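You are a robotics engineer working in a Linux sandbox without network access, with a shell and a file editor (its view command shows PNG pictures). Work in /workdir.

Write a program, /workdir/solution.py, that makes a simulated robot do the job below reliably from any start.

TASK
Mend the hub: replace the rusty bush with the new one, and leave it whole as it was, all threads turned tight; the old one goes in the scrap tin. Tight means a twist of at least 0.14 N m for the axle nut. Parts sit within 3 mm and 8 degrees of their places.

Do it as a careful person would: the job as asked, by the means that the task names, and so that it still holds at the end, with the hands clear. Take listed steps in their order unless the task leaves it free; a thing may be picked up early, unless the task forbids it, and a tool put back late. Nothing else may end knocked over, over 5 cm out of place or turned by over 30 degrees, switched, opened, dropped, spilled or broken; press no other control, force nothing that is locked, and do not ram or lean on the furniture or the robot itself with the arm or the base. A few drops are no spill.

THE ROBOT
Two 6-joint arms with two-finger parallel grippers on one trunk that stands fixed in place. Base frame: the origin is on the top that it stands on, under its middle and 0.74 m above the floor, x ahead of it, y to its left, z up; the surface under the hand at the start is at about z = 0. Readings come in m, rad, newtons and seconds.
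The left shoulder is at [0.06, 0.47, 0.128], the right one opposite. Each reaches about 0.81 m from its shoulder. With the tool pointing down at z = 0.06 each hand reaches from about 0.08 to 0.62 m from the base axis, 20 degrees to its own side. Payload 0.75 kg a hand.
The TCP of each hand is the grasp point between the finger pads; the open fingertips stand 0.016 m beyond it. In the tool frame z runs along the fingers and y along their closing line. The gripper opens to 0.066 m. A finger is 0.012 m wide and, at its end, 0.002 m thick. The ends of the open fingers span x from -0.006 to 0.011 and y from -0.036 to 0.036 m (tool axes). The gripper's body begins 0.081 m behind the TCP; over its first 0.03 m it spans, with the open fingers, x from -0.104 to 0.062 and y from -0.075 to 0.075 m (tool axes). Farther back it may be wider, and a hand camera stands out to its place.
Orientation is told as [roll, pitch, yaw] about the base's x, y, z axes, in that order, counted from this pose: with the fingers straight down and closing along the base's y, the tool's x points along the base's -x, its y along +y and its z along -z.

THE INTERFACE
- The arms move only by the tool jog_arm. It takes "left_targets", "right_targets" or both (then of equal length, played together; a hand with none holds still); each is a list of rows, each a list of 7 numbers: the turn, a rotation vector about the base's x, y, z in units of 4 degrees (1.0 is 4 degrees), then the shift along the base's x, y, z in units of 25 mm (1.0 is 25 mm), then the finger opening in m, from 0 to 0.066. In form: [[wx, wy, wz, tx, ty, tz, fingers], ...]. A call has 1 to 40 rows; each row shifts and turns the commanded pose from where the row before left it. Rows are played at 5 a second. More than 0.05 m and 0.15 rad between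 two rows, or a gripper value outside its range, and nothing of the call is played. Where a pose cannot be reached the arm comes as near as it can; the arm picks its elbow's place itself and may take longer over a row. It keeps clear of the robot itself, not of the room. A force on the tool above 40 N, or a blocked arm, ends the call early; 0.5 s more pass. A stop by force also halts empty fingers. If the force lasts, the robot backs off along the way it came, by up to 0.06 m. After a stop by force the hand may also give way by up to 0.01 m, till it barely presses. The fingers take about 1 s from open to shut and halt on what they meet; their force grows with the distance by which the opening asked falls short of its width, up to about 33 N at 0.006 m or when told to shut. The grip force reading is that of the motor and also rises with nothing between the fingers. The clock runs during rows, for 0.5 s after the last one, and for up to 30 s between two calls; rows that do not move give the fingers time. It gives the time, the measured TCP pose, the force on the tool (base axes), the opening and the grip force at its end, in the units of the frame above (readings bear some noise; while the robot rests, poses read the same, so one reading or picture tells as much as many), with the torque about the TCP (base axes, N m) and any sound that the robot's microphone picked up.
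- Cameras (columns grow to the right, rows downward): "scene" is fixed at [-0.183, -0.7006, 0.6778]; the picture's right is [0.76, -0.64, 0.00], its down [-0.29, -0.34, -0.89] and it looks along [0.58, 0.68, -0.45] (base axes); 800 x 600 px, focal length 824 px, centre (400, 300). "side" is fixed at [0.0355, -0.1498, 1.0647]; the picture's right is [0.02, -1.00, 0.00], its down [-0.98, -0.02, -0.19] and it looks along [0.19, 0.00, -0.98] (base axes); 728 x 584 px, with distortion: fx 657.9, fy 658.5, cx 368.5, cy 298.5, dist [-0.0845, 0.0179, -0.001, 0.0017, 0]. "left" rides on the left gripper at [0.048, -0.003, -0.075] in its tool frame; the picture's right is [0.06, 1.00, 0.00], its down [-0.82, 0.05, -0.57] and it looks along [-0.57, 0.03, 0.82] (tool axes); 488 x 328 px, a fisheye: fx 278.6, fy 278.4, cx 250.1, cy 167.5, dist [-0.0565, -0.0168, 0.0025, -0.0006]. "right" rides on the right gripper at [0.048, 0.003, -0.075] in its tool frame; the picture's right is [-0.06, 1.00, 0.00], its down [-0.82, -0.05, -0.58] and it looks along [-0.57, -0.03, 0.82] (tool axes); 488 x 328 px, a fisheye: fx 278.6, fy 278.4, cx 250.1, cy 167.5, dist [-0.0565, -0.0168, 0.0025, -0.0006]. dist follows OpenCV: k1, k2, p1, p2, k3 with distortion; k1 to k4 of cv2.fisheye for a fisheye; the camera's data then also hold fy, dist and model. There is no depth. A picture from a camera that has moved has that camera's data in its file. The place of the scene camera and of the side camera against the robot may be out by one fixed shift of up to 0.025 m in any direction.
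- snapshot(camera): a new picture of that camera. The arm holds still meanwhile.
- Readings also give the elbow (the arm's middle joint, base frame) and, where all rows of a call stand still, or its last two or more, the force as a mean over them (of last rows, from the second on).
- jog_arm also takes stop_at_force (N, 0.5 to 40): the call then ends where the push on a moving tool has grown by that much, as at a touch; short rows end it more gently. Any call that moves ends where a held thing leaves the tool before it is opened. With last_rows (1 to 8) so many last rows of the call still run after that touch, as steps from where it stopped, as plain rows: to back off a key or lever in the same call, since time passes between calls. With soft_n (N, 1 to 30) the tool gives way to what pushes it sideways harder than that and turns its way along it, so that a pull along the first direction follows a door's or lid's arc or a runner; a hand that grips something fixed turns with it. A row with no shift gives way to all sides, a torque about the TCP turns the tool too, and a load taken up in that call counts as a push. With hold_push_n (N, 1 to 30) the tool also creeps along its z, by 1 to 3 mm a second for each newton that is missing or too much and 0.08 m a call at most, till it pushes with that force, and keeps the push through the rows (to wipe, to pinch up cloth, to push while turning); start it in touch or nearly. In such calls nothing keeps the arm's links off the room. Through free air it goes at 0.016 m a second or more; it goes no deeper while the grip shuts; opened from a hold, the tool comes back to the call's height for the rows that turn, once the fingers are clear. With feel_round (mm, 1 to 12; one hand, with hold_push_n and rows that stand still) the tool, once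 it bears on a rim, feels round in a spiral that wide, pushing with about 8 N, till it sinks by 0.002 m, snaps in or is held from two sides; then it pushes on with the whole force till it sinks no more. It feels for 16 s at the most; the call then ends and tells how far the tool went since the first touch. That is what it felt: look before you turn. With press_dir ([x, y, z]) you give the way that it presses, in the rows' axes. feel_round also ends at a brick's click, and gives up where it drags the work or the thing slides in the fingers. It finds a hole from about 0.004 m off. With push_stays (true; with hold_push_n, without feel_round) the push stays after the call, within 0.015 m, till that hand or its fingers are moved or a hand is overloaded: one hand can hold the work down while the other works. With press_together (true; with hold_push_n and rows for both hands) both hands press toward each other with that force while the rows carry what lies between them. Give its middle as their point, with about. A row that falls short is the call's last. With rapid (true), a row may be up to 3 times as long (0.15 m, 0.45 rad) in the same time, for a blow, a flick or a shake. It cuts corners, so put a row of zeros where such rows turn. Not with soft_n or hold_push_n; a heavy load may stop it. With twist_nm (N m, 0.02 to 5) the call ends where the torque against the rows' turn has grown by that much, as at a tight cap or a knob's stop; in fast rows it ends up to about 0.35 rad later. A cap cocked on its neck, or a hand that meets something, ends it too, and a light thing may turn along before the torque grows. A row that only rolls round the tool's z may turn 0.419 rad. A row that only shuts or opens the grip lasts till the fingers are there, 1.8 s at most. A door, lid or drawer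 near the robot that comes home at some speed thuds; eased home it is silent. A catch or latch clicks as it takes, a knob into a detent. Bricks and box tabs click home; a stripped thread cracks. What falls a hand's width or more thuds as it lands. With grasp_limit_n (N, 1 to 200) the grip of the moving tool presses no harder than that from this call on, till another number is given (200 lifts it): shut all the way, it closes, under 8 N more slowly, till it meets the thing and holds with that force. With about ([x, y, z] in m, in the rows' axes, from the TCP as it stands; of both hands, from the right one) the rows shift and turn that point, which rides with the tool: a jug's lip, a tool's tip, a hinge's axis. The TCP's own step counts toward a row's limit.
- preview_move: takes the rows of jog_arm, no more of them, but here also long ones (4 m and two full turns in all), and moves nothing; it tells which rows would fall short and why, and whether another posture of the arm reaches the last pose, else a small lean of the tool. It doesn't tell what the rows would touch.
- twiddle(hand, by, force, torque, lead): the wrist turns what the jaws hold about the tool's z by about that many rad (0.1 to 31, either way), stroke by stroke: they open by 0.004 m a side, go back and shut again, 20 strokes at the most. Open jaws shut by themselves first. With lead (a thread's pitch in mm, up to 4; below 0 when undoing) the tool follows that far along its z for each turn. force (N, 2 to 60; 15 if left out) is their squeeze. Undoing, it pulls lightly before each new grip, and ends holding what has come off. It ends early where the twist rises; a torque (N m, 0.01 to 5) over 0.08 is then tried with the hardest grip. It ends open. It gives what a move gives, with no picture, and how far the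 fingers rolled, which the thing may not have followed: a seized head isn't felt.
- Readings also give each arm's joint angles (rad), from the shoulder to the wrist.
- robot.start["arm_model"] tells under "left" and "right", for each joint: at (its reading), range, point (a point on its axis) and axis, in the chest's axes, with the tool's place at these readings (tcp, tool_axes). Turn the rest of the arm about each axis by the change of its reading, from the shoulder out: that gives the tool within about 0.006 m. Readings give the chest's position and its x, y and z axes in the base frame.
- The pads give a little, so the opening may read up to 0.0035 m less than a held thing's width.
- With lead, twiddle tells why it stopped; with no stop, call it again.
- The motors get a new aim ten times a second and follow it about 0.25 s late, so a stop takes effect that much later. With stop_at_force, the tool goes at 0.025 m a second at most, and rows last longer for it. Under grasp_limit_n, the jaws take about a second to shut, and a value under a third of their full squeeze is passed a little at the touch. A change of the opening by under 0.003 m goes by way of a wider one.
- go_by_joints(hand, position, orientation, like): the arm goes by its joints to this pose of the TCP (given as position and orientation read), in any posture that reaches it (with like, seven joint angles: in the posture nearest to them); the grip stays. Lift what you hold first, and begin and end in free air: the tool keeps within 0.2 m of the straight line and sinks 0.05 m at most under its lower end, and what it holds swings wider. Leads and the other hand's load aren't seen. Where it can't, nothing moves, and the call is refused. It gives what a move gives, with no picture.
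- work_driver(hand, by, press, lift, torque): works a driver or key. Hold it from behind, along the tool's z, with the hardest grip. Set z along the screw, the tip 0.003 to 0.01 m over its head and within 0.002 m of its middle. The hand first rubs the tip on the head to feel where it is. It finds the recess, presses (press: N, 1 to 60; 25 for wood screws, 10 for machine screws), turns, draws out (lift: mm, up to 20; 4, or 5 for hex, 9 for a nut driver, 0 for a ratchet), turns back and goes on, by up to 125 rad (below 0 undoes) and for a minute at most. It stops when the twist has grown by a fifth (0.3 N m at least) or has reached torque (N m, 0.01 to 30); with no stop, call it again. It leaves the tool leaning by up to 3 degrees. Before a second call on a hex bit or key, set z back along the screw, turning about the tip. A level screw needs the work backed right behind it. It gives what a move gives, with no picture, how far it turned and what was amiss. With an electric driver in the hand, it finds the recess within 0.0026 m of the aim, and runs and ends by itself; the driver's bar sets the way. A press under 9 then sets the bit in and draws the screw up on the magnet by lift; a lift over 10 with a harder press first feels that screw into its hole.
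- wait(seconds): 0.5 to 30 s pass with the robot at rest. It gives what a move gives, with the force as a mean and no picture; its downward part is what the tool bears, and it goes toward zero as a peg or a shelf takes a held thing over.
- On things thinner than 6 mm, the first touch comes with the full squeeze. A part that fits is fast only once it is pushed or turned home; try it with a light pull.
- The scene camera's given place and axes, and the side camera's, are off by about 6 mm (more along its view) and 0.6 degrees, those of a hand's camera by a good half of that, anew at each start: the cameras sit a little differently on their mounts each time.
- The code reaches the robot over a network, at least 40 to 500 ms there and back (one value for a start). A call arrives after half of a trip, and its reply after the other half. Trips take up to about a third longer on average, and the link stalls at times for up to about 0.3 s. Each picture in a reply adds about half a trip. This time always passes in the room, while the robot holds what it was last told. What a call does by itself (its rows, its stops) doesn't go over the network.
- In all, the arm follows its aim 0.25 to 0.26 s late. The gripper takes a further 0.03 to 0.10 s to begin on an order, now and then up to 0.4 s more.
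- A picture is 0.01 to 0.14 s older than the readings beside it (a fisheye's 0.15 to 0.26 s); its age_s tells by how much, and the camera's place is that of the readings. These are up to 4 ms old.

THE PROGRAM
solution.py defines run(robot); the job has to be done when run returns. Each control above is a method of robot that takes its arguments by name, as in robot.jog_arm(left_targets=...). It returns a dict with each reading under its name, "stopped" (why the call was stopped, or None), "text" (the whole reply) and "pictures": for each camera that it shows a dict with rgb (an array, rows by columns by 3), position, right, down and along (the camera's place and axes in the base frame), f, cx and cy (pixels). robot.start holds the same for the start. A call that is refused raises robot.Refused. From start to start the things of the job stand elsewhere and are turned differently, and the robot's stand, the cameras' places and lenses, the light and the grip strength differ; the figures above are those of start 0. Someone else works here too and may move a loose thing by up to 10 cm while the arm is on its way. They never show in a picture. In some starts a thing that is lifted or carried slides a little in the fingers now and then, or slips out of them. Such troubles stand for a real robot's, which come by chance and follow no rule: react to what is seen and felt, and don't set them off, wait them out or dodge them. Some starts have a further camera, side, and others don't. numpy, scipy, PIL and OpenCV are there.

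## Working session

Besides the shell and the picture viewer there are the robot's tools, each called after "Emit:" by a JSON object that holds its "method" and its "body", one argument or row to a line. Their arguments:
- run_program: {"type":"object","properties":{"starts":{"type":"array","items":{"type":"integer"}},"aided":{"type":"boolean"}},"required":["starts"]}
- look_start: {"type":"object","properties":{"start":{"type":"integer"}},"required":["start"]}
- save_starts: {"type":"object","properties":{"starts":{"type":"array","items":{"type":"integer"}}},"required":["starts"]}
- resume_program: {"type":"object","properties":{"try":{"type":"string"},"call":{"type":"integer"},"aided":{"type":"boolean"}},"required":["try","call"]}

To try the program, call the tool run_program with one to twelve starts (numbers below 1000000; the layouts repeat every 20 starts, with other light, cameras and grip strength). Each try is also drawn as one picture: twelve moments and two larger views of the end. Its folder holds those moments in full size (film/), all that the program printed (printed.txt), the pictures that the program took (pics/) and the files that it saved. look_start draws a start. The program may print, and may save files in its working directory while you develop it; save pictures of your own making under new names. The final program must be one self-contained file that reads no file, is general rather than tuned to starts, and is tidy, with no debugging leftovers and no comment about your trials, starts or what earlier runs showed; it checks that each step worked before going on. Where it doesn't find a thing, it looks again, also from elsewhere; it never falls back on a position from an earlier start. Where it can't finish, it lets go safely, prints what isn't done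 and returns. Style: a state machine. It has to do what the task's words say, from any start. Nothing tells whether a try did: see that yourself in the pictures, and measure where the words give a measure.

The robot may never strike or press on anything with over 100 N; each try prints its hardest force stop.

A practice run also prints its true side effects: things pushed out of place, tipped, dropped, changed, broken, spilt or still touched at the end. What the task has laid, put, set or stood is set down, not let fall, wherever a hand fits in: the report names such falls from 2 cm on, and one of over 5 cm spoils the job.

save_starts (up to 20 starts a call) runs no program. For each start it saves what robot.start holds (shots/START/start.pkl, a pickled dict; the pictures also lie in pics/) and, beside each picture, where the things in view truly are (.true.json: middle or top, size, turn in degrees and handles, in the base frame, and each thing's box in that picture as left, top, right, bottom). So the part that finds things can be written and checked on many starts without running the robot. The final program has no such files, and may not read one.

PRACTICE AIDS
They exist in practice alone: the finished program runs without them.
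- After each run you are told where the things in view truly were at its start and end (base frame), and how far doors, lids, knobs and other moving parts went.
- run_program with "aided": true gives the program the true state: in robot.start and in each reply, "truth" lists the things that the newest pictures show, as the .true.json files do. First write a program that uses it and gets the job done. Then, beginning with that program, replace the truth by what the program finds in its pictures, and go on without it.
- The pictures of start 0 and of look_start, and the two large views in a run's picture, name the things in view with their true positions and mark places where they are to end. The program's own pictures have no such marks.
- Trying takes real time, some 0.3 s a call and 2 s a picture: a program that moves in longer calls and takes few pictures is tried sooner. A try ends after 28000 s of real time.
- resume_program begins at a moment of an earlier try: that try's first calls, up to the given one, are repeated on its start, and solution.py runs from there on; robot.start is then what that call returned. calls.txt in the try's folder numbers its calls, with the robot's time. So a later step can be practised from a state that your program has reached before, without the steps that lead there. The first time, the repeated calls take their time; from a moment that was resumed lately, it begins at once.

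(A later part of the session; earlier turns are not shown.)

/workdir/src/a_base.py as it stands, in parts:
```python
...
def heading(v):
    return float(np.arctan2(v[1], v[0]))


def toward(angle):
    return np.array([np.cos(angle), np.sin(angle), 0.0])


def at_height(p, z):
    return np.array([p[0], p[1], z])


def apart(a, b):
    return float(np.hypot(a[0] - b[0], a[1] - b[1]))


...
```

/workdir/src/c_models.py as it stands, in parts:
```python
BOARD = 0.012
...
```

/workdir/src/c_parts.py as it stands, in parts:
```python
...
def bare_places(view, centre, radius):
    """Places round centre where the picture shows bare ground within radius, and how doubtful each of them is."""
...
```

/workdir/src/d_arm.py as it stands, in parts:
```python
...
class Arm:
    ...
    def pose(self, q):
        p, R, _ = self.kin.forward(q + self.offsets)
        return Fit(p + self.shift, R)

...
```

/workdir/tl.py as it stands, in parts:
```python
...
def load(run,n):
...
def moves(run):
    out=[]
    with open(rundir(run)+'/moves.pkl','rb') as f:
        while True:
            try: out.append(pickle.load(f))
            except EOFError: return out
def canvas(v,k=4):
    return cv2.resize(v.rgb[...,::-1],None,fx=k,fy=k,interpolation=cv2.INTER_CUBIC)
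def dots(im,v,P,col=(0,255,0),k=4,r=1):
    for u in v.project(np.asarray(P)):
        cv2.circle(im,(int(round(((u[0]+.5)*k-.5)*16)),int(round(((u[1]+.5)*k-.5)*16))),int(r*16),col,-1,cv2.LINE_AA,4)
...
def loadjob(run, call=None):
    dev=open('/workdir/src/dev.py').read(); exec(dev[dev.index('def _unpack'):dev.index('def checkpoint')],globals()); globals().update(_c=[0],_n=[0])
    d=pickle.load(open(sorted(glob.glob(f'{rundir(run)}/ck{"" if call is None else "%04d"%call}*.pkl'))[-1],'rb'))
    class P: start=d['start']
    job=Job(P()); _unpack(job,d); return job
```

```bash
cd /workdir && awk '/ck|=====/ && /fit_nut at call 357/,/run_nut_down at call 587/' runs/033_start14/trace.txt | cut -c1-150 | head -190
```

```text
   # ===== fit_nut at call 357
358 719 r [ 382.1 -317.3   63.6] [ 0.1  0.1 25.8] F [ 0  0 -2] Tz -0.03 gap 37.7    
359 snap67 r
   # recognise axle nut 0.98 [-0.1 -0.   1.1] [-0.1  0.1  0.1]
360 721 r [ 381.7 -317.5   63.8] [ 0.2  0.2 25.9] F [-2 -1 -2] Tz 0.02 gap 38.9    
361 723 r [ 383.4 -315.4   37.7] [-0.1 -0.  30.8] F [-2 -2 -2] Tz 0.04 gap 38.9    
362 snap68 r
   # recognise axle nut 0.97 [-0.5 -0.  -0.7] [-0.1  0.1 -0.7]
363 726 r [ 382.3 -313.2   21.1] [-0.   0.1 30.2] F [-4 -2 -1] Tz -0.02 gap 38.9    
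364 727 r [ 382.7 -312.9   21.2] [-0.1 -0.  30.3] F [2 2 0] Tz 0.02 gap 18.1    
365 729 r [ 383.6 -312.3   31.6] [-0.  -0.1 30.3] F [ 5  2 -2] Tz 0.05 gap 18.1    
   # lift -0.4 [5.3, 1.7, -1.5]
366 731 r [ 382.9 -312.7   50.6] [ 0.  -0.  30.4] F [ 4  2 -1] Tz -0.01 gap 18.1    
   # lift 0.7 [4.3, 2.3, -0.8]
367 snap69 r
   # in hand axle nut 0.98 [-0.1 -0.3 -0.1] [-0.2  1.1 -1.3]
368 737 r [314.1 -65.5 181.9] [-0.5 -1.2 61.1] F [-4 -8 -4] Tz -0.01 gap 18.1    
369 snap70 r
   # in hand axle nut 0.91 [-1.2 -1.   2.7] [-4.5 -0.2  0.9]
   # hub 0.91 [-0.4  0.4 -0.2] [0.1 0.2 0.2]
370 741 r [315.9 -62.9 176. ] [ 1.8 -4.8 60.4] F [3 4 0] Tz -0.03 gap 18.1    
371 742 r [315.3 -64.2 177.3] [ 2.1 -4.5 60.2] F [1 2 0] Tz 0.01 gap 18.1    
372 snap71 r
   # in hand axle nut 0.8 [ 0.2  0.4 -0.6] [ 0.2 -0.4 -0.8]
   # hub 0.96 [-0.2 -0.4 -0.1] [-0.1  0.1 -0.1]
373 745 r [316.9 -63.4 179.3] [ 2.1 -5.  60.9] F [4 4 0] Tz -0.01 gap 18.1    
374 747 r [316.1 -64.7 177.6] [ 2.2 -4.6 60.9] F [ 1  0 -1] Tz 0.0 gap 18.1    
375 749 r [315.2 -65.2 174.6] [ 2.3 -4.5 60.8] F [-3 -6 -4] Tz -0.02 gap 18.1    
376 750 r [316.  -65.9 172.2] [ 2.1 -4.4 60.8] F [-2 -1  1] Tz 0.02 gap 18.1    
377 752 r [316.1 -65.8 172.1] [ 2.2 -4.6 60.7] F [ 3  3 10] Tz 0.02 gap 18.1    
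378 754 r [316.5 -64.9 171.1] [ 2.3 -5.1 61. ] F [-1 -4  6] Tz 0.01 gap 18.1    
379 756 r [316.3 -64.9 171.5] [ 2.3 -5.1 61. ] F [3 3 0] Tz -0.01 gap 18.1    
   # lowered [-0.5 -0.6  7.8] [ 0.6 -0.1  0.1]
380 757 r [317.2 -63.9 179.5] [ 2.2 -4.8 60.9] F [3 4 2] Tz 0.04 gap 18.1    
381 snap72 r
   # in hand axle nut 0.83 [ 1.8  3.1 -5.3] [-0.6  0.3  0.8]
   # hub 0.95 [-0.1  0.2  0.1] [0.2 0.1 0. ]
382 760 r [313.2 -69.  182.4] [ 2.2 -5.  60.1] F [ 2  4 -1] Tz -0.03 gap 18.1    
383 snap73 r
   # in hand axle nut 0.82 [ 0.9  1.6 -2.9] [ 3.5 -3.1 -1. ]
   # hub 0.94 [ 0.3 -0.4  0.1] [-0.1 -0.  -0.1]
384 763 r [312.  -70.6 188.7] [ 3.2 -0.6 61.2] F [-5 -7 -4] Tz 0.0 gap 18.1    
385 765 r [313.9 -69.6 187.2] [ 3.  -1.1 61. ] F [0 2 1] Tz -0.02 gap 18.1    
386 snap74 r
   # in hand axle nut 0.79 [ 0.1  0.3 -0.4] [-0.6  0.1 -1.4]
   # hub 0.95 [0.5 0.4 0. ] [-0.1 -0.2 -0.1]
387 768 r [313.8 -70.7 183.8] [ 3.3 -1.1 62.5] F [2 2 0] Tz 0.02 gap 18.1    
388 770 r [314.3 -70.3 180.9] [ 3.3 -1.1 62.4] F [2 3 1] Tz -0.01 gap 18.1    
389 772 r [314.3 -69.8 177.2] [ 3.4 -1.3 62.4] F [3 3 2] Tz 0.02 gap 18.1    
390 773 r [314.  -70.4 174.3] [ 3.4 -1.1 62.4] F [-3 -6 -3] Tz -0.1 gap 18.1    
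391 775 r [314.5 -69.6 173.9] [ 3.3 -1.6 62.3] F [3 4 4] Tz 0.01 gap 18.1    
392 777 r [314.8 -69.2 173.6] [ 3.3 -2.1 62.3] F [1 4 6] Tz -0.01 gap 18.1    
393 779 r [315.5 -68.4 174.3] [ 3.3 -2.4 62.2] F [5 8 3] Tz 0.01 gap 18.1    
   # lowered [1.7 2.  1.7] [ 1.1 -0.6 -0.2]
394 snap75 r
   # in hand axle nut 0.88 [-0.2 -0.5  0.9] [0.2 0.5 0.4]
   # hub 0.89 [-0.4 -0.1 -0.3] [0.1 0.3 0.1]
   # seen height 3.1
395 781 r [315.  -69.1 174.6] [ 3.1 -2.1 62.2] F [-2 -2 -3] Tz -0.02 gap 35.4   {'heard': 'thud'} 
396 783 r [315.2 -68.9 188.1] [ 3.1 -2.1 62.3] F [3 6 1] Tz -0.01 gap 35.4    
397 785 r [312.5 -79.1 186.7] [-0.  -0.2 57.8] F [4 6 2] Tz 0.04 gap 35.4    
398 snap76 r
   # hub 0.97 [ 0.4 -0.1  0.5] [ 0.  -0.3 -0. ]
   # nut seated 0.37 [ -0.1  -0.1 -10.1] [ -0.  -0. -79.]
   # fit_nut: the axle nut does not show on its seat
399 788 r [312.7 -78.1 213. ] [ 0.2 -0.4 57.8] F [3 3 1] Tz 0.01 gap 35.4    
   # ===== fit_nut at call 399
400 790 r [317.3 -70.6 210.8] [ 0.1 -0.2 57.8] F [ 0 -2  1] Tz 0.01 gap 35.4    
401 snap77 r
   # recognise axle nut 0.58 [-2.8 -4.2 -2.1] [ 0.   0.1 10.1]
402 792 r [312.4 -79.1 185.8] [-0.2 -0.  57.7] F [ 1  1 -2] Tz 0.02 gap 35.4    
403 snap78 r
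   # nut seated 0.19 [-0.  -0.1 -9.4] [ -0.  -0. -79.]
   # scan [ 0.32 -0.07  0.11] [(array([ 0.271, -0.063,  0.123]), 0.4), (array([ 0.321, -0.025,  0.119]), 0.44), (array([ 0.338, -0.054,  0.128]), 0.3)
404 796 r [ 295.  -104.4  159.3] [ 0.   0.3 57.7] F [-3 -6 -4] Tz 0.0 gap 35.4    
405 snap79 r
   # scan [ 0.32 -0.07  0.01] [(array([0.364, 0.064, 0.021]), 0.38), (array([0.41 , 0.03 , 0.013]), 0.47), (array([ 0.384, -0.156,  0.021]), 0.48), (a
406 802 r [ 402.  -184.    62.5] [  0.  -19.9  93. ] F [-1 -2  0] Tz 0.03 gap 35.4    
407 snap80 r
   # recognise axle nut 0.79 [-2.8  0.1  6.2] [-0.1  0.  -1.8]
408 809 r [ 231.7 -328.5  252.3] [ 0.2  9.8 40. ] F [3 2 2] Tz -0.01 gap 35.4    
409 snap81 r
   # spot axle nut [ 0.3877 -0.212   0.006 ]
410 811 r [ 231.4 -329.1  251.9] [ 0.1  9.9 40. ] F [6 5 4] Tz 0.03 gap 39.1    
411 820 r [ 397.5 -170.    53.1] [ -0.5 -38.1  91. ] F [1 0 5] Tz 0.15 gap 39.1    
412 821 r [ 397.2 -170.5   52.6] [ -0.3 -37.9  90.8] F [ 0  0 -2] Tz -0.15 gap 39.1    
413 snap82 r
   # recognise axle nut 0.76 [-1.  -2.8 -1.2] [-0.1  0.1 -0.7]
414 824 r [ 394.4 -171.3   28.2] [  0.  -38.1  90.2] F [ 1  1 -1] Tz 0.1 gap 39.1    
415 825 r [ 394.7 -171.3   28.3] [ -0.2 -38.1  90.4] F [1 0 0] Tz 0.11 gap 20.5    
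416 827 r [ 394.5 -171.9   37.2] [ -0.1 -37.8  90.8] F [ 0  0 -2] Tz -0.07 gap 20.5    
   # lift 1.2 [0.0, -0.4, -2.1]
417 830 r [ 395.4 -171.5   58.7] [ -0.6 -37.9  91. ] F [-3 -1 -1] Tz -0.11 gap 0.0  stopped in row 8 (right hand): the held thing left the tool; the c
   # fit_nut: the axle nut slipped out
418 831 r [ 394.7 -171.    59. ] [ -0.4 -38.1  90.9] F [-3  0  0] Tz -0.08 gap 16.2    
419 833 r [ 394.4 -170.7   81.5] [  0.1 -38.2  90.5] F [ 1  1 -1] Tz -0.06 gap 16.2    
   # ===== fit_nut at call 419
420 841 r [ 394.4 -176.6   67.5] [ 0.3  0.1 41.4] F [-3 -2 -1] Tz -0.02 gap 16.2    
421 snap83 r
   # recognise axle nut 0.22 [-11.    7.1   0.8] [ 0.   0.  -0.9]
422 844 r [ 365.2 -202.8  156.4] [ 0.   0.3 41.6] F [7 6 1] Tz 0.04 gap 16.2    
423 snap84 r
   # scan [ 0.4  -0.17  0.01] [(array([ 0.518, -0.104,  0.021]), 0.38), (array([ 0.472, -0.131,  0.022]), 0.35), (array([ 0.455, -0.251,  0.017]), 0.3
424 850 r [509.2 -73.7  66.1] [  0.1 -10.2  40.4] F [-4 -4 -2] Tz 0.02 gap 16.2    
425 snap85 r
   # recognise axle nut 0.25 [-11.1   3.4  -0.6] [ -0.1   0.1 -23.7]
426 855 r [ 333.8 -173.3  156. ] [ 0.3  0.3 47.5] F [ 4  4 -1] Tz -0.01 gap 16.2    
427 snap86 r
   # scan [ 0.36 -0.14  0.01] [(array([ 0.23 , -0.131,  0.018]), 0.55), (array([ 0.48 , -0.05 ,  0.013]), 0.45), (array([ 0.454, -0.25 ,  0.017]), 0.3
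428 860 r [ 225.4 -147.5   65.5] [  0.2 -15.   63.5] F [ 1  2 -1] Tz 0.04 gap 16.2    
429 snap87 r
   # recognise axle nut 0.39 [-6.3 -7.1  5.4] [-0.1 -0.1 17.5]
430 864 r [ 322.8 -307.2  158. ] [ 0.1 -0.  32.3] F [ 0  0 -1] Tz 0.0 gap 16.2    
431 snap88 r
   # scan [ 0.36 -0.28  0.01] [(array([ 0.229, -0.187,  0.016]), 0.58), (array([ 0.344, -0.448,  0.009]), 0.53), (array([ 0.472, -0.194,  0.022]), 0.3
432 869 r [ 229.3 -191.    66.6] [ 0.   0.1 59.2] F [ 0  0 -2] Tz 0.0 gap 16.2    
433 snap89 r
   # recognise axle nut 0.37 [-3.9 -2.4 -9.6] [-0.   0.   5.4]
434 873 r [ 167.7 -182.7  156.8] [-0.2  0.1 70.1] F [ 1  0 -1] Tz 0.01 gap 16.2    
435 snap90 r
   # scan [ 0.18 -0.14  0.01] [(array([ 0.22 , -0.189,  0.021]), 0.58), (array([ 0.221, -0.17 ,  0.018]), 0.5), (array([ 0.028, -0.168,  0.023]), 0.32
436 877 r [ 221.3 -267.6   61.3] [-0.   0.  52.2] F [ 0  1 -3] Tz 0.0 gap 16.2    
437 snap91 r
   # recognise axle nut 0.43 [ 5.7 11.7  6.4] [  0.   -0.  -18.1]
438 880 r [ 221.7 -195.8   71.1] [-0.   0.4 60.1] F [ 1  1 -2] Tz -0.03 gap 16.2    
439 snap92 r
   # recognise axle nut 0.36 [-0.  -4.9 -0.2] [-0.1  0.  -7.5]
440 884 r [ 175.  -294.4  165.5] [ 0.1  9.8 58. ] F [4 5 2] Tz -0.02 gap 16.2    
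441 snap93 r
   # scan [ 0.18 -0.28  0.01] [(array([ 0.227, -0.19 ,  0.016]), 0.64), (array([ 0.251, -0.131,  0.021]), 0.55), (array([ 0.204, -0.252,  0.025]), 0.4
442 889 r [ 227.8 -194.5   68.1] [ 0.1 -0.1 59.1] F [ 1  0 -1] Tz -0.04 gap 16.2    
443 snap94 r
   # recognise axle nut 0.31 [-2.1 -0.5 -5. ] [-0.1  0.1 26.7]
444 894 r [ 317.  -432.3  160.2] [-0.  -0.2  9.7] F [1 1 1] Tz 0.03 gap 16.2    
445 snap95 r
   # scan [ 0.36 -0.42  0.01] [(array([ 0.301, -0.454,  0.025]), 0.55), (array([ 0.351, -0.459,  0.023]), 0.25), (array([ 0.523, -0.418,  0.017]), 0.2
446 898 r [ 297.5 -458.4   74.5] [-0.   0.2  3.8] F [ 3  1 -2] Tz -0.02 gap 16.2    
447 snap96 r
   # recognise axle nut 0.47 [-4.7  9.4 -1.5] [-0.   0.  28.4]
448 906 r [332.3 -53.2 197.9] [-0.3 -0.2 57.2] F [-1 -2 -1] Tz 0.01 gap 16.2    
449 snap97 r
   # scan [0.36 0.   0.01] [(array([ 0.39 , -0.144,  0.025]), 1.0), (array([ 0.29 , -0.001,  0.017]), 0.6), (array([ 0.25 , -0.033,  0.016]), 0.52), (
450 914 r [ 371.5 -165.6   67.5] [  0.1 -29.8  45. ] F [-2 -1 -1] Tz 0.05 gap 16.2    
451 snap98 r
   # recognise axle nut 1.0 [ 0.3 -4.6  0.4] [0.1 0.  0.6]
452 916 r [ 372.4 -165.5   68.1] [  0.2 -29.9  44.6] F [2 0 0] Tz -0.01 gap 39.0    
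453 924 r [ 392.8 -149.8   49.4] [  0.2 -11.6 148.5] F [-6 -5 -2] Tz -0.04 gap 39.0    
454 snap99 r
   # recognise axle nut 1.0 [ 4.9  1.2 -2.1] [0.1 0.1 0.2]
455 926 r [ 398.7 -148.4   48.2] [ -0.1 -11.7 148.6] F [2 2 1] Tz 0.12 gap 39.0    
456 snap100 r
   # recognise axle nut 1.0 [0.3 0.1 0.3] [0.1 0.  0.1]
457 928 r [ 398.4 -148.8   31.6] [  0.  -11.7 148.2] F [5 4 0] Tz 0.02 gap 39.0    
458 930 r [ 398.6 -148.6   31.5] [ -0.1 -11.7 148.3] F [3 2 1] Tz 0.08 gap 18.3    
459 932 r [ 399.3 -149.2   38.4] [  0.3 -11.5 148.4] F [ 6  4 -2] Tz 0.06 gap 18.3    
   # lift 3.2 [5.8, 4.0, -1.6]
460 934 r [ 398.  -148.6   58.4] [  0.2 -11.9 148.4] F [ 6  5 -1] Tz 0.1 gap 18.3    
   # lift 3.2 [5.5, 4.7, -0.9]
461 snap101 r
   # in hand axle nut 1.0 [-0.2 -0.1 -0.7] [ 0.3 -0.3 -0.7]
462 941 r [314.1 -71.  176.5] [  0.4 -11.3  60.1] F [ 0  0 -3] Tz -0.02 gap 18.3    
463 snap102 r
   # in hand axle nut 0.79 [ 0.6  0.9 -1. ] [-0.5  0.3  0.3]
   # hub 0.94 [-1.   0.1  0.1] [0.2 0.3 0.1]
464 944 r [313.7 -70.1 181.4] [  0.4 -12.4  59.9] F [2 5 0] Tz 0.01 gap 18.3    
465 946 r [313.6 -70.1 181.5] [  0.4 -12.4  59.9] F [1 3 0] Tz -0.01 gap 18.3    
466 snap103 r
   # in hand axle nut 0.9 [ 0.3  0.2 -0.5] [ 0.9 -0.3 -0.1]
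   # hub 0.96 [ 0.  -0.4 -0. ] [-0.  0. -0.]
467 949 r [314.2 -68.4 179.5] [  0.1 -11.9  59.7] F [3 3 1] Tz 0.05 gap 18.3    
468 950 r [313.4 -69.7 175. ] [  0.2 -11.6  59.7] F [-3 -4 -4] Tz -0.01 gap 18.3    
469 952 r [313.4 -68.7 173.4] [  0.3 -11.7  59.7] F [-2 -2 -1] Tz 0.04 gap 18.3    
470 954 r [313.4 -68.8 169.2] [  0.2 -11.6  59.7] F [4 6 3] Tz 0.02 gap 18.3    
471 956 r [312.6 -69.6 166.2] [  0.4 -11.4  59.7] F [-3 -4 -5] Tz -0.03 gap 18.3    
472 957 r [312.9 -69.4 161. ] [  0.3 -11.3  59.9] F [3 3 0] Tz 0.05 gap 18.3    
473 959 r [313.2 -68.8 159.9] [  0.3 -11.6  59.9] F [4 5 1] Tz 0.02 gap 18.3    
474 961 r [313.2 -68.6 159.7] [  0.2 -11.8  60. ] F [2 2 5] Tz 0.03 gap 18.3    
475 963 r [313.  -68.7 160. ] [  0.2 -11.8  60. ] F [2 2 0] Tz 0.05 gap 18.3    
   # lowered [-0.4  0.4 -7.6] [ 0.4 -0.1  0.1]
476 snap104 r
   # in hand axle nut 0.7 [-0.6 -0.5  0.9] [-0.6 -0.  -2.6]
   # hub 0.93 [-0.3  0.  -0.3] [0.1 0.  0.1]
   # seen height -6.4
477 965 r [313.3 -68.5 160.5] [  0.1 -11.9  59.9] F [ 2  3 -1] Tz 0.01 gap 35.0    
478 967 r [313.1 -67.3 178.4] [  0.4 -12.   60. ] F [4 7 1] Tz -0.02 gap 35.0    
479 970 r [310.4 -78.7 190.3] [ 0.3 -0.4 57.8] F [-4 -8 -4] Tz -0.04 gap 35.0    
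480 snap105 r
   # hub 0.94 [1.7 0.  0.2] [-0.4 -0.5 -0.2]
   # nut seated 0.93 [-0.1  0.1 -8.5] [  0.1   0.  -79.2]
   # ===== run_nut_down at call 480
```

```bash
cd /workdir && for r in 033_start16 033_start3; do echo == $r; grep -B9 "# lowered" runs/$r/trace.txt | cut -c1-120 | grep -v "snap\|in hand\|# hub" | head -64; done
```

```text
== 033_start16
125 278 r [ 215.7 -285.6   28.4] [-0.6  0.5 50.4] F [ 1  0 -2] Tz 0.05 gap 18.1    
126 280 r [ 215.7 -285.5   25.1] [-0.6  0.3 50.5] F [ 3  2 -2] Tz 0.02 gap 18.1    
127 281 r [ 215.5 -285.7   21.9] [-0.6  0.5 50.5] F [ 1  1 -2] Tz 0.06 gap 18.1    
128 283 r [ 215.1 -285.5   19. ] [-0.6  0.3 50.6] F [ 1  2 -2] Tz 0.05 gap 18.1    
129 284 r [ 215.3 -285.4   17.8] [-0.6  0.2 50.7] F [-5 -3  5] Tz 0.05 gap 18.1    
130 286 r [ 215.5 -284.9   16.1] [-0.6  0.2 50.7] F [-6 -6 15] Tz 0.11 gap 18.1    
131 288 r [ 215.9 -284.4   14.6] [-0.6 -0.1 50.7] F [-5 -4 19] Tz 0.12 gap 18.1    
132 290 r [ 215.9 -284.3   14.7] [-0.6 -0.1 50.7] F [-2 -2  0] Tz 0.0 gap 18.1  stopped in row 6 (right hand): the force
133 291 r [ 215.8 -284.1   15.8] [-0.5 -0.2 50.6] F [ 0  0 -1] Tz 0.0 gap 18.1    
   # lowered [ 0.5  1.9 -7.2] [ 0.6 -0.5  0.2]
--
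153 326 r [ 214.7 -205.1   43.5] [ 0.9 -0.3 60.2] F [0 0 1] Tz -0.01 gap 20.8    
154 328 r [ 214.5 -206.2   38.7] [ 0.9  0.1 60.4] F [ 0 -1 -3] Tz -0.06 gap 20.8    
155 329 r [ 214.4 -206.2   36.4] [ 0.9 -0.1 60.1] F [ 1  0 -1] Tz -0.06 gap 20.8    
156 331 r [ 214.4 -206.5   32.8] [ 0.8  0.2 60. ] F [ 2  3 -2] Tz -0.01 gap 20.8    
157 332 r [ 214.6 -206.3   31.4] [ 0.8 -0.  59.9] F [ 0 -1  0] Tz -0.06 gap 20.8    
158 334 r [ 215.1 -205.3   31. ] [ 0.7 -0.4 59.8] F [-4 -6  5] Tz 0.01 gap 20.8    
159 336 r [ 215.4 -204.9   30.8] [ 0.7 -0.7 59.8] F [ 0 -2 16] Tz -0.03 gap 20.8    
160 337 r [ 216.1 -204.4   32.2] [ 0.6 -0.8 59.7] F [-1 -2  1] Tz -0.01 gap 20.8    
   # lowered [2.2 1.5 6.3] [ 0.4 -0.7 -0.5]
== 033_start3
123 242 r [ 382.7 -296.7   32.5] [ 0.2 -0.7 30.1] F [-1  0 -1] Tz 0.01 gap 17.8    
124 244 r [ 382.1 -297.1   28. ] [ 0.2 -0.7 30.1] F [-1  0 -2] Tz -0.01 gap 17.8    
125 246 r [ 382.9 -297.1   25.3] [ 0.2 -0.7 30.1] F [ 2  2 -2] Tz -0.01 gap 17.8    
126 247 r [ 382.3 -297.8   22.3] [ 0.2 -0.7 30. ] F [-3 -2 -2] Tz -0.01 gap 17.8    
127 249 r [ 382.7 -297.6   18.9] [ 0.2 -0.5 30. ] F [ 1  1 -1] Tz 0.04 gap 17.8    
128 250 r [ 382.9 -297.4   18.8] [ 0.2 -0.8 30. ] F [-1  0  5] Tz -0.03 gap 17.8    
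129 252 r [ 383.4 -297.1   19. ] [ 0.2 -1.  30. ] F [-8 -4  8] Tz 0.0 gap 17.8    
130 254 r [ 385.1 -296.4   17.2] [ 0.2 -1.4 30. ] F [-4 -3 13] Tz -0.01 gap 17.8    
131 256 r [ 386.1 -295.9   17.9] [ 0.2 -1.6 30. ] F [ 0  0 -1] Tz 0.0 gap 17.8    
   # lowered [ 3.6  1.7 -6.5] [ 0.4 -0.9 -0. ]
--
150 292 r [ 357.8 -205.9   47.1] [ 0.7  0.7 20. ] F [ 5  5 -1] Tz 0.05 gap 21.1    
151 294 r [ 359.4 -206.1   45.8] [ 0.7  0.1 20.1] F [2 0 0] Tz 0.05 gap 21.1    
152 296 r [ 358.9 -205.8   40. ] [ 0.8  0.5 19.9] F [ 1  0 -1] Tz 0.01 gap 21.1    
153 297 r [ 359.5 -205.7   39.8] [ 0.6  0.2 19.9] F [ 5  4 -1] Tz 0.03 gap 21.1    
154 299 r [ 358.8 -206.1   37.2] [ 0.9  0.  19.9] F [-1 -1  0] Tz 0.03 gap 21.1    
155 300 r [ 358.3 -206.5   34. ] [ 0.7  0.2 19.9] F [-2 -2  1] Tz -0.06 gap 21.1    
156 302 r [ 358.7 -206.1   33.9] [ 0.9  0.1 19.6] F [2 0 8] Tz -0.05 gap 21.1    
157 304 r [ 359.4 -205.8   33.4] [ 0.9 -0.1 19.8] F [-2 -3  8] Tz 0.01 gap 21.1    
158 305 r [ 359.6 -204.9   34.2] [ 1.1 -0.2 19.7] F [0 0 1] Tz 0.03 gap 21.1    
   # lowered [1.3 1.8 6.6] [ 0.5 -0.3 -0.2]
--
182 352 r [ 264.8 -308.    53.3] [-0.2  0.2 40.2] F [ 3  2 -2] Tz -0.03 gap 41.2    
183 354 r [ 262.8 -308.7   48.6] [ 0.1  0.7 40.2] F [ 1  1 -4] Tz 0.03 gap 41.2    
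184 356 r [ 263.1 -308.9   47.2] [-0.1  0.7 40.4] F [5 2 1] Tz 0.01 gap 41.2    
185 357 r [ 263.6 -308.5   46.9] [-0.   0.6 40.1] F [2 0 7] Tz -0.05 gap 41.2    
186 359 r [ 263.9 -308.1   45.3] [-0.1  0.3 39.5] F [-2 -3 15] Tz -0.06 gap 41.2    
187 361 r [ 265.1 -307.5   42.3] [-0.2 -0.2 39.2] F [-4 -2  9] Tz -0.15 gap 41.2    
188 363 r [ 265.5 -307.    40.2] [-0.2 -0.4 39.2] F [-6 -4 18] Tz -0.2 gap 41.2    
189 364 r [ 265.5 -306.9   40.3] [-0.2 -0.4 39.2] F [-3 -3  1] Tz -0.06 gap 41.2  stopped in row 6 (right hand): the for
190 366 r [ 265.2 -307.3   40.5] [-0.2 -0.2 39.2] F [ 3  2 -2] Tz -0.03 gap 41.2    
   # lowered [  1.1   0.8 -12.6] [ 0.2 -0.5 -0.9]
--
217 424 l [363.6 186.8  65. ] [ -1.8 -17.7 -39.4] F [-2  1 -3] Tz -0.01 gap 24.7    
218 425 l [363.6 186.2  62.3] [ -1.6 -17.5 -39.4] F [ 0  0 -4] Tz 0.05 gap 24.7    
219 427 l [363.  185.8  58.8] [ -1.8 -17.3 -39.5] F [ 1 -2  0] Tz -0.04 gap 24.7    
220 428 l [363.9 185.8  56.3] [ -1.7 -17.5 -39.5] F [ 4 -3 -1] Tz 0.02 gap 24.7    
221 430 l [363.1 186.1  53.1] [ -1.8 -17.4 -39.4] F [ 1  0 -1] Tz -0.06 gap 24.7    
222 432 l [363.  185.2  51.5] [ -1.8 -17.5 -39.5] F [0 1 1] Tz 0.01 gap 24.7    
223 433 l [365.3 183.4  50.2] [ -1.9 -18.3 -39.3] F [0 0 3] Tz -0.03 gap 24.7    
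224 435 l [365.7 183.1  49.7] [ -1.9 -18.3 -39.4] F [-2  1  4] Tz 0.03 gap 24.7    
225 437 l [366.4 181.6  51.3] [ -1.9 -18.5 -39.4] F [ 6 -4  0] Tz -0.03 gap 24.7    
   # lowered [ 2.6 -4.2 10.1] [-0.8 -0.7 -0. ]
--
254 486 l [284.8 -46.5 139.5] [  0.7   5.  154.7] F [-4  9 -5] Tz 0.01 gap 24.6    
255 487 l [285.4 -45.9 129.5] [  0.3   5.  154.7] F [-1  2 -5] Tz -0.01 gap 24.6    
256 489 l [285.3 -45.8 128.3] [  0.6   5.2 154.7] F [-2  6 -5] Tz -0.03 gap 24.6    
257 491 l [285.1 -46.8 125.8] [  0.8   5.3 154.7] F [-3  7 -4] Tz 0.02 gap 24.6    
258 492 l [285.9 -47.4 122.5] [  0.9   5.5 154.6] F [  5 -13   4] Tz 0.01 gap 24.6    
259 494 l [285.9 -46.9 121.4] [  0.8   5.6 154.6] F [-4 10 -4] Tz 0.02 gap 24.6    
260 496 l [285.5 -46.4 120. ] [  1.    5.6 154.9] F [ 2 -8  5] Tz 0.05 gap 24.6    
261 498 l [285.3 -46.2 119.6] [  1.1   5.9 154.6] F [-7 13  1] Tz 0.03 gap 24.6    
262 499 l [285.2 -45.5 117.2] [  1.    5.8 154.5] F [  6 -15   2] Tz 0.01 gap 24.6    
   # lowered [-0.1  1.   7.8] [-0.4 -0.4 -0.3]
--
272 514 l [285.7 -45.2 123.1] [  0.6   5.5 154.8] F [ 1 -1 -4] Tz 0.02 gap 24.6    
273 516 l [285.6 -44.8 119.5] [  0.6   5.3 154.8] F [  4 -10   2] Tz 0.03 gap 24.6    
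274 518 l [285.  -45.7 118.3] [  1.1   5.6 154.7] F [ 3 -7  2] Tz 0.01 gap 24.6    
275 519 l [284.9 -45.6 116.2] [  1.1   5.6 154.9] F [-4  9 -5] Tz 0.01 gap 24.6    
276 521 l [284.6 -45.8 110.4] [  0.9   5.7 154.6] F [  6 -12   2] Tz 0.0 gap 24.6    
277 523 l [284.8 -45.5 106.5] [  0.9   5.8 154.7] F [  7 -17   5] Tz 0.02 gap 24.6    
278 525 l [284.7 -45.4 106.5] [  1.    5.9 154.6] F [-3  5 -3] Tz 0.03 gap 24.6    
279 526 l [284.8 -45.4 106.2] [  1.3   6.1 154.7] F [-4 11 -3] Tz 0.02 gap 24.6    
280 528 l [284.8 -45.5 106.7] [  1.3   6.2 154.6] F [ 1 -1 -3] Tz 0.05 gap 24.6    
```

```bash
cd /workdir && cat > t.py <<'E'
from tl import *
rows=[];seqs=[]
for d in sorted(glob.glob('runs/03[2-4]*')):
    run=os.path.basename(d)
    M=moves(run)
    cur=[]
    for m in M:
        ok=(not m['free']) and m['part']
        sh=np.array([0.06,0.47 if m['arm']=='left' else -0.47,0])
        if ok and (not cur or m['goal'][2]<cur[-1]['goal'][2]-1e-4 and m['call']==cur[-1]['call']+1):
            m['slack']=max(0.0115*apart(m['p'],sh),0.005); m['r']=apart(m['p'],sh); m['Fr']=np.dot(m['F'],toward(heading(m['p']-sh))); cur.append(m)
        else:
            if len(cur)>=3: seqs.append((run,cur))
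            cur=[]
            if ok:
                m['slack']=max(0.0115*apart(m['p'],sh),0.005); m['r']=apart(m['p'],sh); m['Fr']=np.dot(m['F'],toward(heading(m['p']-sh))); cur=[m]
free=[]
for run,s in seqs:
    zend=s[-1]['p'][2]
    for m in s:
        if m['p'][2]>zend+0.008: free.append((m['r'],(m['p'][2]-m['goal'][2])/m['slack'],m['F'][2],m['Fr']))
free=np.array(free); print(len(free))
for lo,hi in((0,.3),(.3,.4),(.4,.48),(.48,.54),(.54,.7)):
    f=free[(free[:,0]>lo)&(free[:,0]<hi)]
    if len(f): 
        k=np.polyfit(f[:,3],f[:,2],1)
        print(lo,hi,len(f),'lag',np.percentile(f[:,1],[50,95,100]),'Fz',np.percentile(f[:,2],[50,95,100]),'k',k,'res',np.percentile(f[:,2]-k[0]*f[:,3],[50,95,100]),'sum',np.percentile(f[:,1]+f[:,2]/15,[95,100]))
for run,s in seqs:
    print(run[4:],s[0]['part'][:8],'%.2f'%s[0]['r'],' '.join('%.1f/%d'%((m['p'][2]-m['goal'][2])/m['slack'],m['F'][2]) for m in s[-5:]))
E
python3 t.py | head -90
```

```text
379
0 0.3 67 lag [-0.0768  0.4927  0.6469] Fz [-2.1   5.33 10.5 ] k [-0.0864 -1.5818] res [-2.0438  5.3135 10.3308] sum [0.8711 1.3469]
0.3 0.4 39 lag [-0.0414  0.108   0.2727] Fz [-1.6  0.8  0.8] k [ 0.1472 -1.6835] res [-1.7684  0.0838  0.835 ] sum [0.1055 0.1466]
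0.4 0.48 44 lag [0.0719 0.3638 0.4464] Fz [-1.55  2.28  3.6 ] k [ 0.3378 -0.9526] res [-0.8101  0.7098  1.0775] sum [0.4459 0.553 ]
0.48 0.54 152 lag [-0.3247  0.4178  0.6312] Fz [-1.2   3.19  7.7 ] k [ 0.3015 -2.4307] res [-2.5033  0.2379  6.5776] sum [0.4653 1.0539]
0.54 0.7 77 lag [-0.4551  0.4803  0.5718] Fz [-2.9   3.64  7.1 ] k [ 0.3975 -4.1611] res [-4.318  -0.4136  0.268 ] sum [0.3836 0.8785]
start7 axle nut 0.28 -0.1/0 0.5/8 0.6/8 0.9/13 1.3/23
start7 spacer 0.32 -0.0/0 0.4/2 0.4/5 0.7/5 1.2/15
start7 sprocket 0.40 -0.6/-2 -0.3/-2 0.0/0 0.5/0 1.1/4
start7 rusty bu 0.40 0.1/0 0.0/-1 0.5/4 0.9/4 1.2/6
start7 new bush 0.26 0.6/10 0.8/10 0.7/11 0.8/13 1.0/15
start7 new bush 0.50 0.6/-1 0.5/-2 0.6/-2 0.6/-3 1.1/6
start7 sprocket 0.58 0.1/-5 0.4/-7 0.4/-2 0.9/-2 1.5/0
start7 spacer 0.54 0.2/0 0.4/-1 0.2/2 0.7/7 1.3/3
start7 axle nut 0.54 -0.2/-4 -0.5/-6 0.1/6 0.7/9 1.2/-2
start8 axle nut 0.38 -0.3/-1 -0.0/-1 0.4/6 0.9/8 1.5/14
start8 spacer 0.42 -0.1/-1 -0.1/-1 0.1/1 0.7/7 1.3/9
start8 sprocket 0.26 0.1/0 0.3/8 0.8/11 0.9/12 1.2/16
start8 rusty bu 0.43 -0.2/0 0.3/0 0.1/0 0.6/2 1.2/1
start8 new bush 0.50 0.2/-1 0.3/-4 0.5/0 0.8/-1 1.4/9
start8 sprocket 0.48 0.3/-4 -0.3/-2 0.0/6 0.6/4 1.2/4
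start8 spacer 0.48 -0.1/-4 0.3/-3 0.4/3 1.0/6 1.6/7
start8 axle nut 0.48 0.0/-2 0.4/1 0.2/1 0.8/5 1.4/8
start0 axle nut 0.30 -0.1/-2 0.0/0 0.6/9 0.9/11 1.3/15
start0 spacer 0.37 -0.1/-3 -0.2/0 0.2/0 0.8/3 1.3/11
start0 sprocket 0.40 -0.1/-5 -0.1/-4 0.1/-1 0.7/0 1.3/4
start0 rusty bu 0.38 -0.2/-1 -0.0/0 0.1/5 0.6/7 1.0/12
start0 new bush 0.47 -0.0/-1 0.1/1 0.2/-2 0.8/2 1.4/3
start0 sprocket 0.60 -0.1/-7 0.1/-5 0.3/-1 0.9/3 1.5/4
start0 spacer 0.51 -0.0/2 0.0/-3 0.0/-1 0.6/4 1.2/5
start0 axle nut 0.50 0.1/2 -0.3/-6 0.3/-2 0.9/6 1.5/10
start1 axle nut 0.26 0.1/0 0.2/4 0.4/12 0.5/12 1.1/18
start1 spacer 0.43 -0.2/0 -0.4/-1 0.0/0 0.5/7 1.0/5
start1 sprocket 0.38 -0.6/-4 -0.2/-1 0.3/-1 0.9/8 1.3/6
start1 rusty bu 0.29 0.6/5 0.6/6 0.9/9 0.9/5 1.1/8
start1 new bush 0.51 0.2/-3 0.3/-5 0.3/3 0.6/0 1.2/1
start1 sprocket 0.55 -0.3/0 0.2/-4 -0.0/0 0.5/0 1.1/3
start1 spacer 0.54 -0.2/-5 -0.6/-1 -0.0/5 0.6/1 1.2/-5
start1 axle nut 0.54 -0.2/-1 -0.6/-6 0.3/-5 0.6/-2 1.2/-1
start14 axle nut 0.36 -0.1/-1 -0.0/-1 0.4/2 0.9/6 1.4/14
start14 spacer 0.27 0.5/1 0.9/11 1.0/13 0.9/8 1.4/22
start14 sprocket 0.25 0.4/8 0.8/13 0.9/17 0.9/13 1.4/27
start14 rusty bu 0.42 -0.1/-3 -0.1/0 0.4/1 0.9/4 1.5/8
start14 new bush 0.55 0.2/3 0.3/-2 0.5/-2 0.6/-1 1.1/5
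start14 new bush 0.55 0.5/0 0.5/-5 0.2/0 0.5/4 1.0/3
start14 sprocket 0.48 0.0/0 -0.5/-4 0.2/0 0.7/1 1.3/1
start14 spacer 0.48 -0.3/-2 -0.2/-4 0.1/1 0.7/3 1.3/7
start14 axle nut 0.48 0.1/-3 0.2/1 0.8/10 1.2/5
start14 axle nut 0.47 0.0/0 -0.0/2 0.0/-2 0.6/4 1.1/6
start14 axle nut 0.48 0.1/3 0.2/-4 -0.2/0 0.2/1 0.8/5
start16 axle nut 0.24 -0.1/-1 0.3/4 0.6/15 0.9/18 1.5/0
start16 spacer 0.31 -0.1/-1 -0.2/-1 0.1/0 0.6/4 1.2/15
start2 axle nut 0.35 -0.2/0 -0.4/0 0.3/1 0.7/11 1.3/13
start2 spacer 0.41 -0.1/-2 -0.0/0 0.4/-2 0.9/4 1.4/7
start2 sprocket 0.24 -0.5/-3 -0.1/1 0.4/15 0.8/14 1.1/18
start2 rusty bu 0.33 -0.1/-1 -0.3/-1 0.3/2 0.8/1 1.4/8
start2 new bush 0.53 -0.1/-2 0.1/2 0.3/4 0.9/-4 1.4/6
start2 sprocket 0.51 -0.4/-3 -0.3/-2 0.2/-4 0.8/1 1.4/8
start2 spacer 0.51 0.0/-4 -0.4/3 0.1/0 0.6/1 1.2/8
start2 axle nut 0.51 -0.3/-4 0.1/2 0.6/1 1.1/11
start2 axle nut 0.50 -0.1/0 -0.2/-3 0.3/6 0.9/2 1.5/9
start3 axle nut 0.37 -0.2/-2 -0.2/-1 0.3/5 1.0/7 1.2/12
start3 spacer 0.40 -0.1/-1 0.0/0 -0.0/0 0.5/7 1.0/8
start3 sprocket 0.26 0.4/6 0.7/15 0.7/9 0.9/17 1.5/1
start3 rusty bu 0.42 0.1/-1 0.0/0 0.3/1 0.6/3 1.1/4
start3 new bush 0.56 -0.3/-4 -0.2/3 0.2/-3 0.6/4 1.1/1
start3 new bush 0.56 0.5/-5 0.2/2 0.2/5 0.8/-3 1.3/-3
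start3 sprocket 0.50 -0.3/0 -0.1/-6 0.2/0 0.8/0 1.4/5
start3 spacer 0.50 -0.3/-1 -0.2/-3 0.2/-2 0.5/0 1.1/8
start3 axle nut 0.50 -0.3/2 0.2/8 0.8/1 1.1/7
start3 axle nut 0.50 -0.0/1 -0.2/-1 0.2/-3 0.8/-2 1.4/3
start14 axle nut 0.48 -0.1/-3 -0.1/0 0.2/0 0.4/-3 0.7/7
start14 axle nut 0.48 0.3/-2 0.3/2 0.1/-5 0.5/4 1.1/3
start14 axle nut 0.48 0.1/1 -0.3/-2 0.2/1 0.2/-1 0.7/0
```

```bash
cd /workdir && cat runs/033_start16/printed.txt; grep -n "spot\|=====" runs/033_start16/trace.txt | head -30; grep -B3 "# spot sprocket" runs/033_start16/trace.txt | grep snap | head -8
```

```text
[171] take_off_sprocket: there is no room to park the sprocket
[179] take_off_sprocket: there is no room to park the sprocket
[187] take_off_sprocket: there is no room to park the sprocket
[195] take_off_sprocket: there is no room to park the sprocket
[203] take_off_sprocket: there is no room to park the sprocket
[211] take_off_sprocket: there is no room to park the sprocket
[219] take_off_sprocket: there is no room to park the sprocket
The hub is not mended: the step "take off sprocket" and those after it are not done.
2:   # ===== survey at call 0
17:   # ===== find_loose_things at call 11
63:   # spot sprocket [ 0.3294 -0.331   0.006 ]
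64:   # ===== take_off_nut at call 44
67:   # spot axle nut [ 0.2154 -0.286   0.006 ]
195:   # ===== take_off_spacer at call 136
198:   # spot spacer [ 0.2124 -0.208   0.006 ]
233:   # ===== take_off_sprocket at call 163
236:   # spot sprocket None
239:   # spot sprocket None
242:   # spot sprocket None
245:   # spot sprocket None
247:   # ===== take_off_sprocket at call 171
250:   # spot sprocket None
253:   # spot sprocket None
256:   # spot sprocket None
259:   # spot sprocket None
261:   # ===== take_off_sprocket at call 179
264:   # spot sprocket None
267:   # spot sprocket None
270:   # spot sprocket None
273:   # spot sprocket None
275:   # ===== take_off_sprocket at call 187
278:   # spot sprocket None
281:   # spot sprocket None
284:   # spot sprocket None
287:   # spot sprocket None
289:   # ===== take_off_sprocket at call 195
292:   # spot sprocket None
295:   # spot sprocket None
44 snap17 r
165 snap40 r
167 snap41 r
169 snap42 r
171 snap43 r
173 snap44 r
175 snap45 r
177 snap46 r
```

View /workdir/runs/033_start16/film.png

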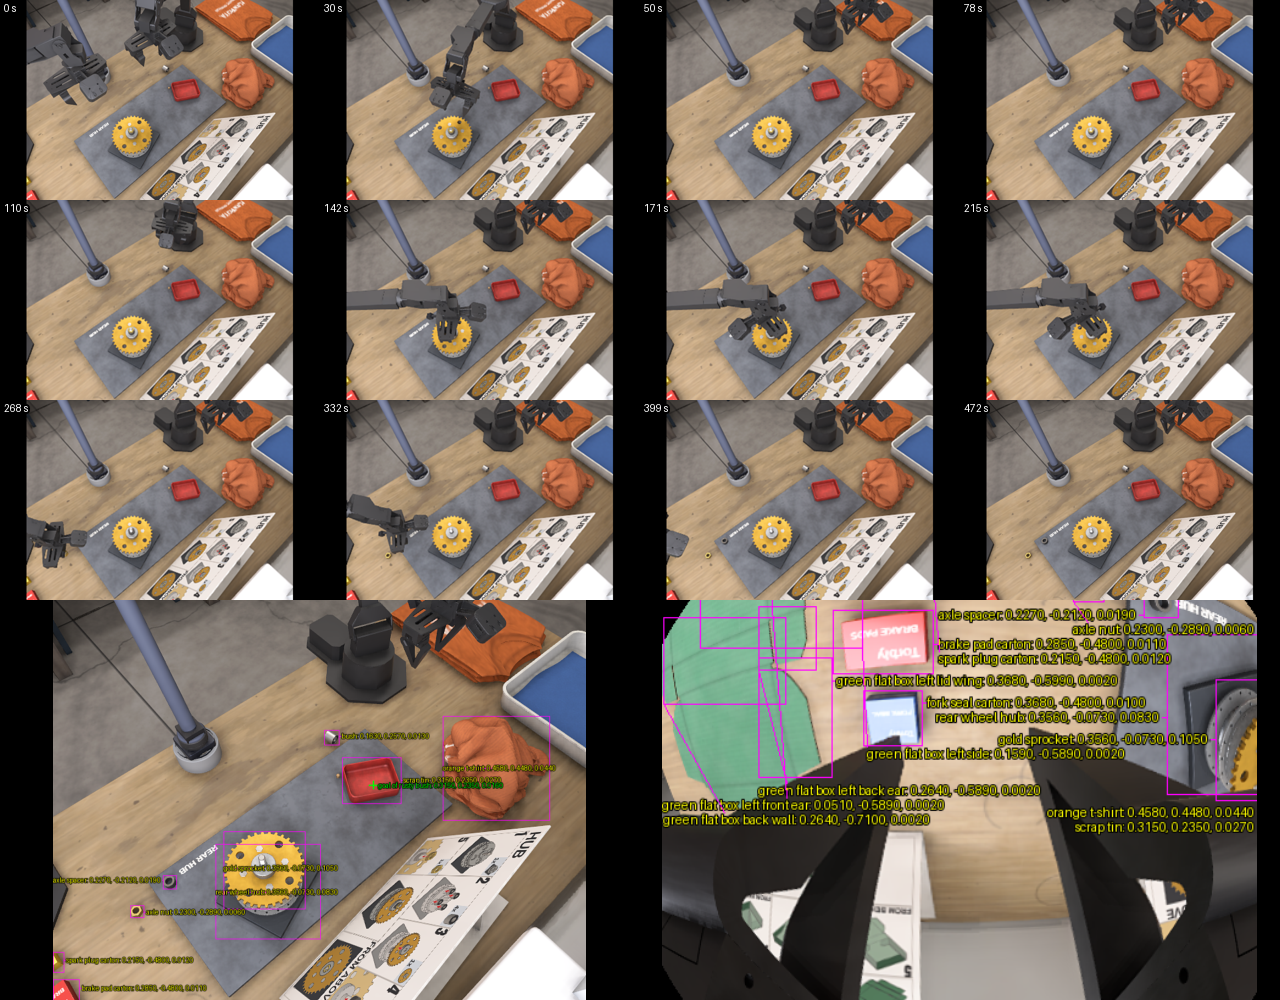

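```bash
cd /workdir && cat > t.py <<'E'
from tl import *
job=loadjob('033_start16',163)
print([(p.name,p.pose and p.pose.p,p.spot) for p in job.parts])
ims=[]
for n in (17,40):
    v=load('033_start16',n)
    centre=at_height(job.hub.p+[-0.06,-0.24,0],BOARD/2)
    places,doubt=bare_places(v,centre,0.055)
    im=canvas(v,2); dots(im,v,places,k=2); dots(im,v,[job.sprocket.spot],(0,0,255),2,3); ims.append(im)
    print(len(places),places.min(0) if len(places) else 0,places.max(0) if len(places) else 0)
cv2.imwrite('v/a.png',np.vstack(ims))
E
python3 t.py
```

```text
[('axle nut', array([ 0.2158, -0.2851,  0.0115]), array([ 0.2154, -0.286 ,  0.006 ])), ('spacer', array([ 0.2146, -0.2071,  0.0262]), array([ 0.2124, -0.208 ,  0.006 ])), ('sprocket', array([ 0.3474, -0.07  ,  0.11  ]), array([ 0.3294, -0.331 ,  0.006 ])), ('rusty bush', None, None), ('new bush', array([0.1562, 0.2617, 0.012 ]), None)]
1208 [ 0.1974 -0.379   0.006 ] [ 0.4104 -0.301   0.006 ]
294 [ 0.2304 -0.373   0.006 ] [ 0.3264 -0.304   0.006 ]
```

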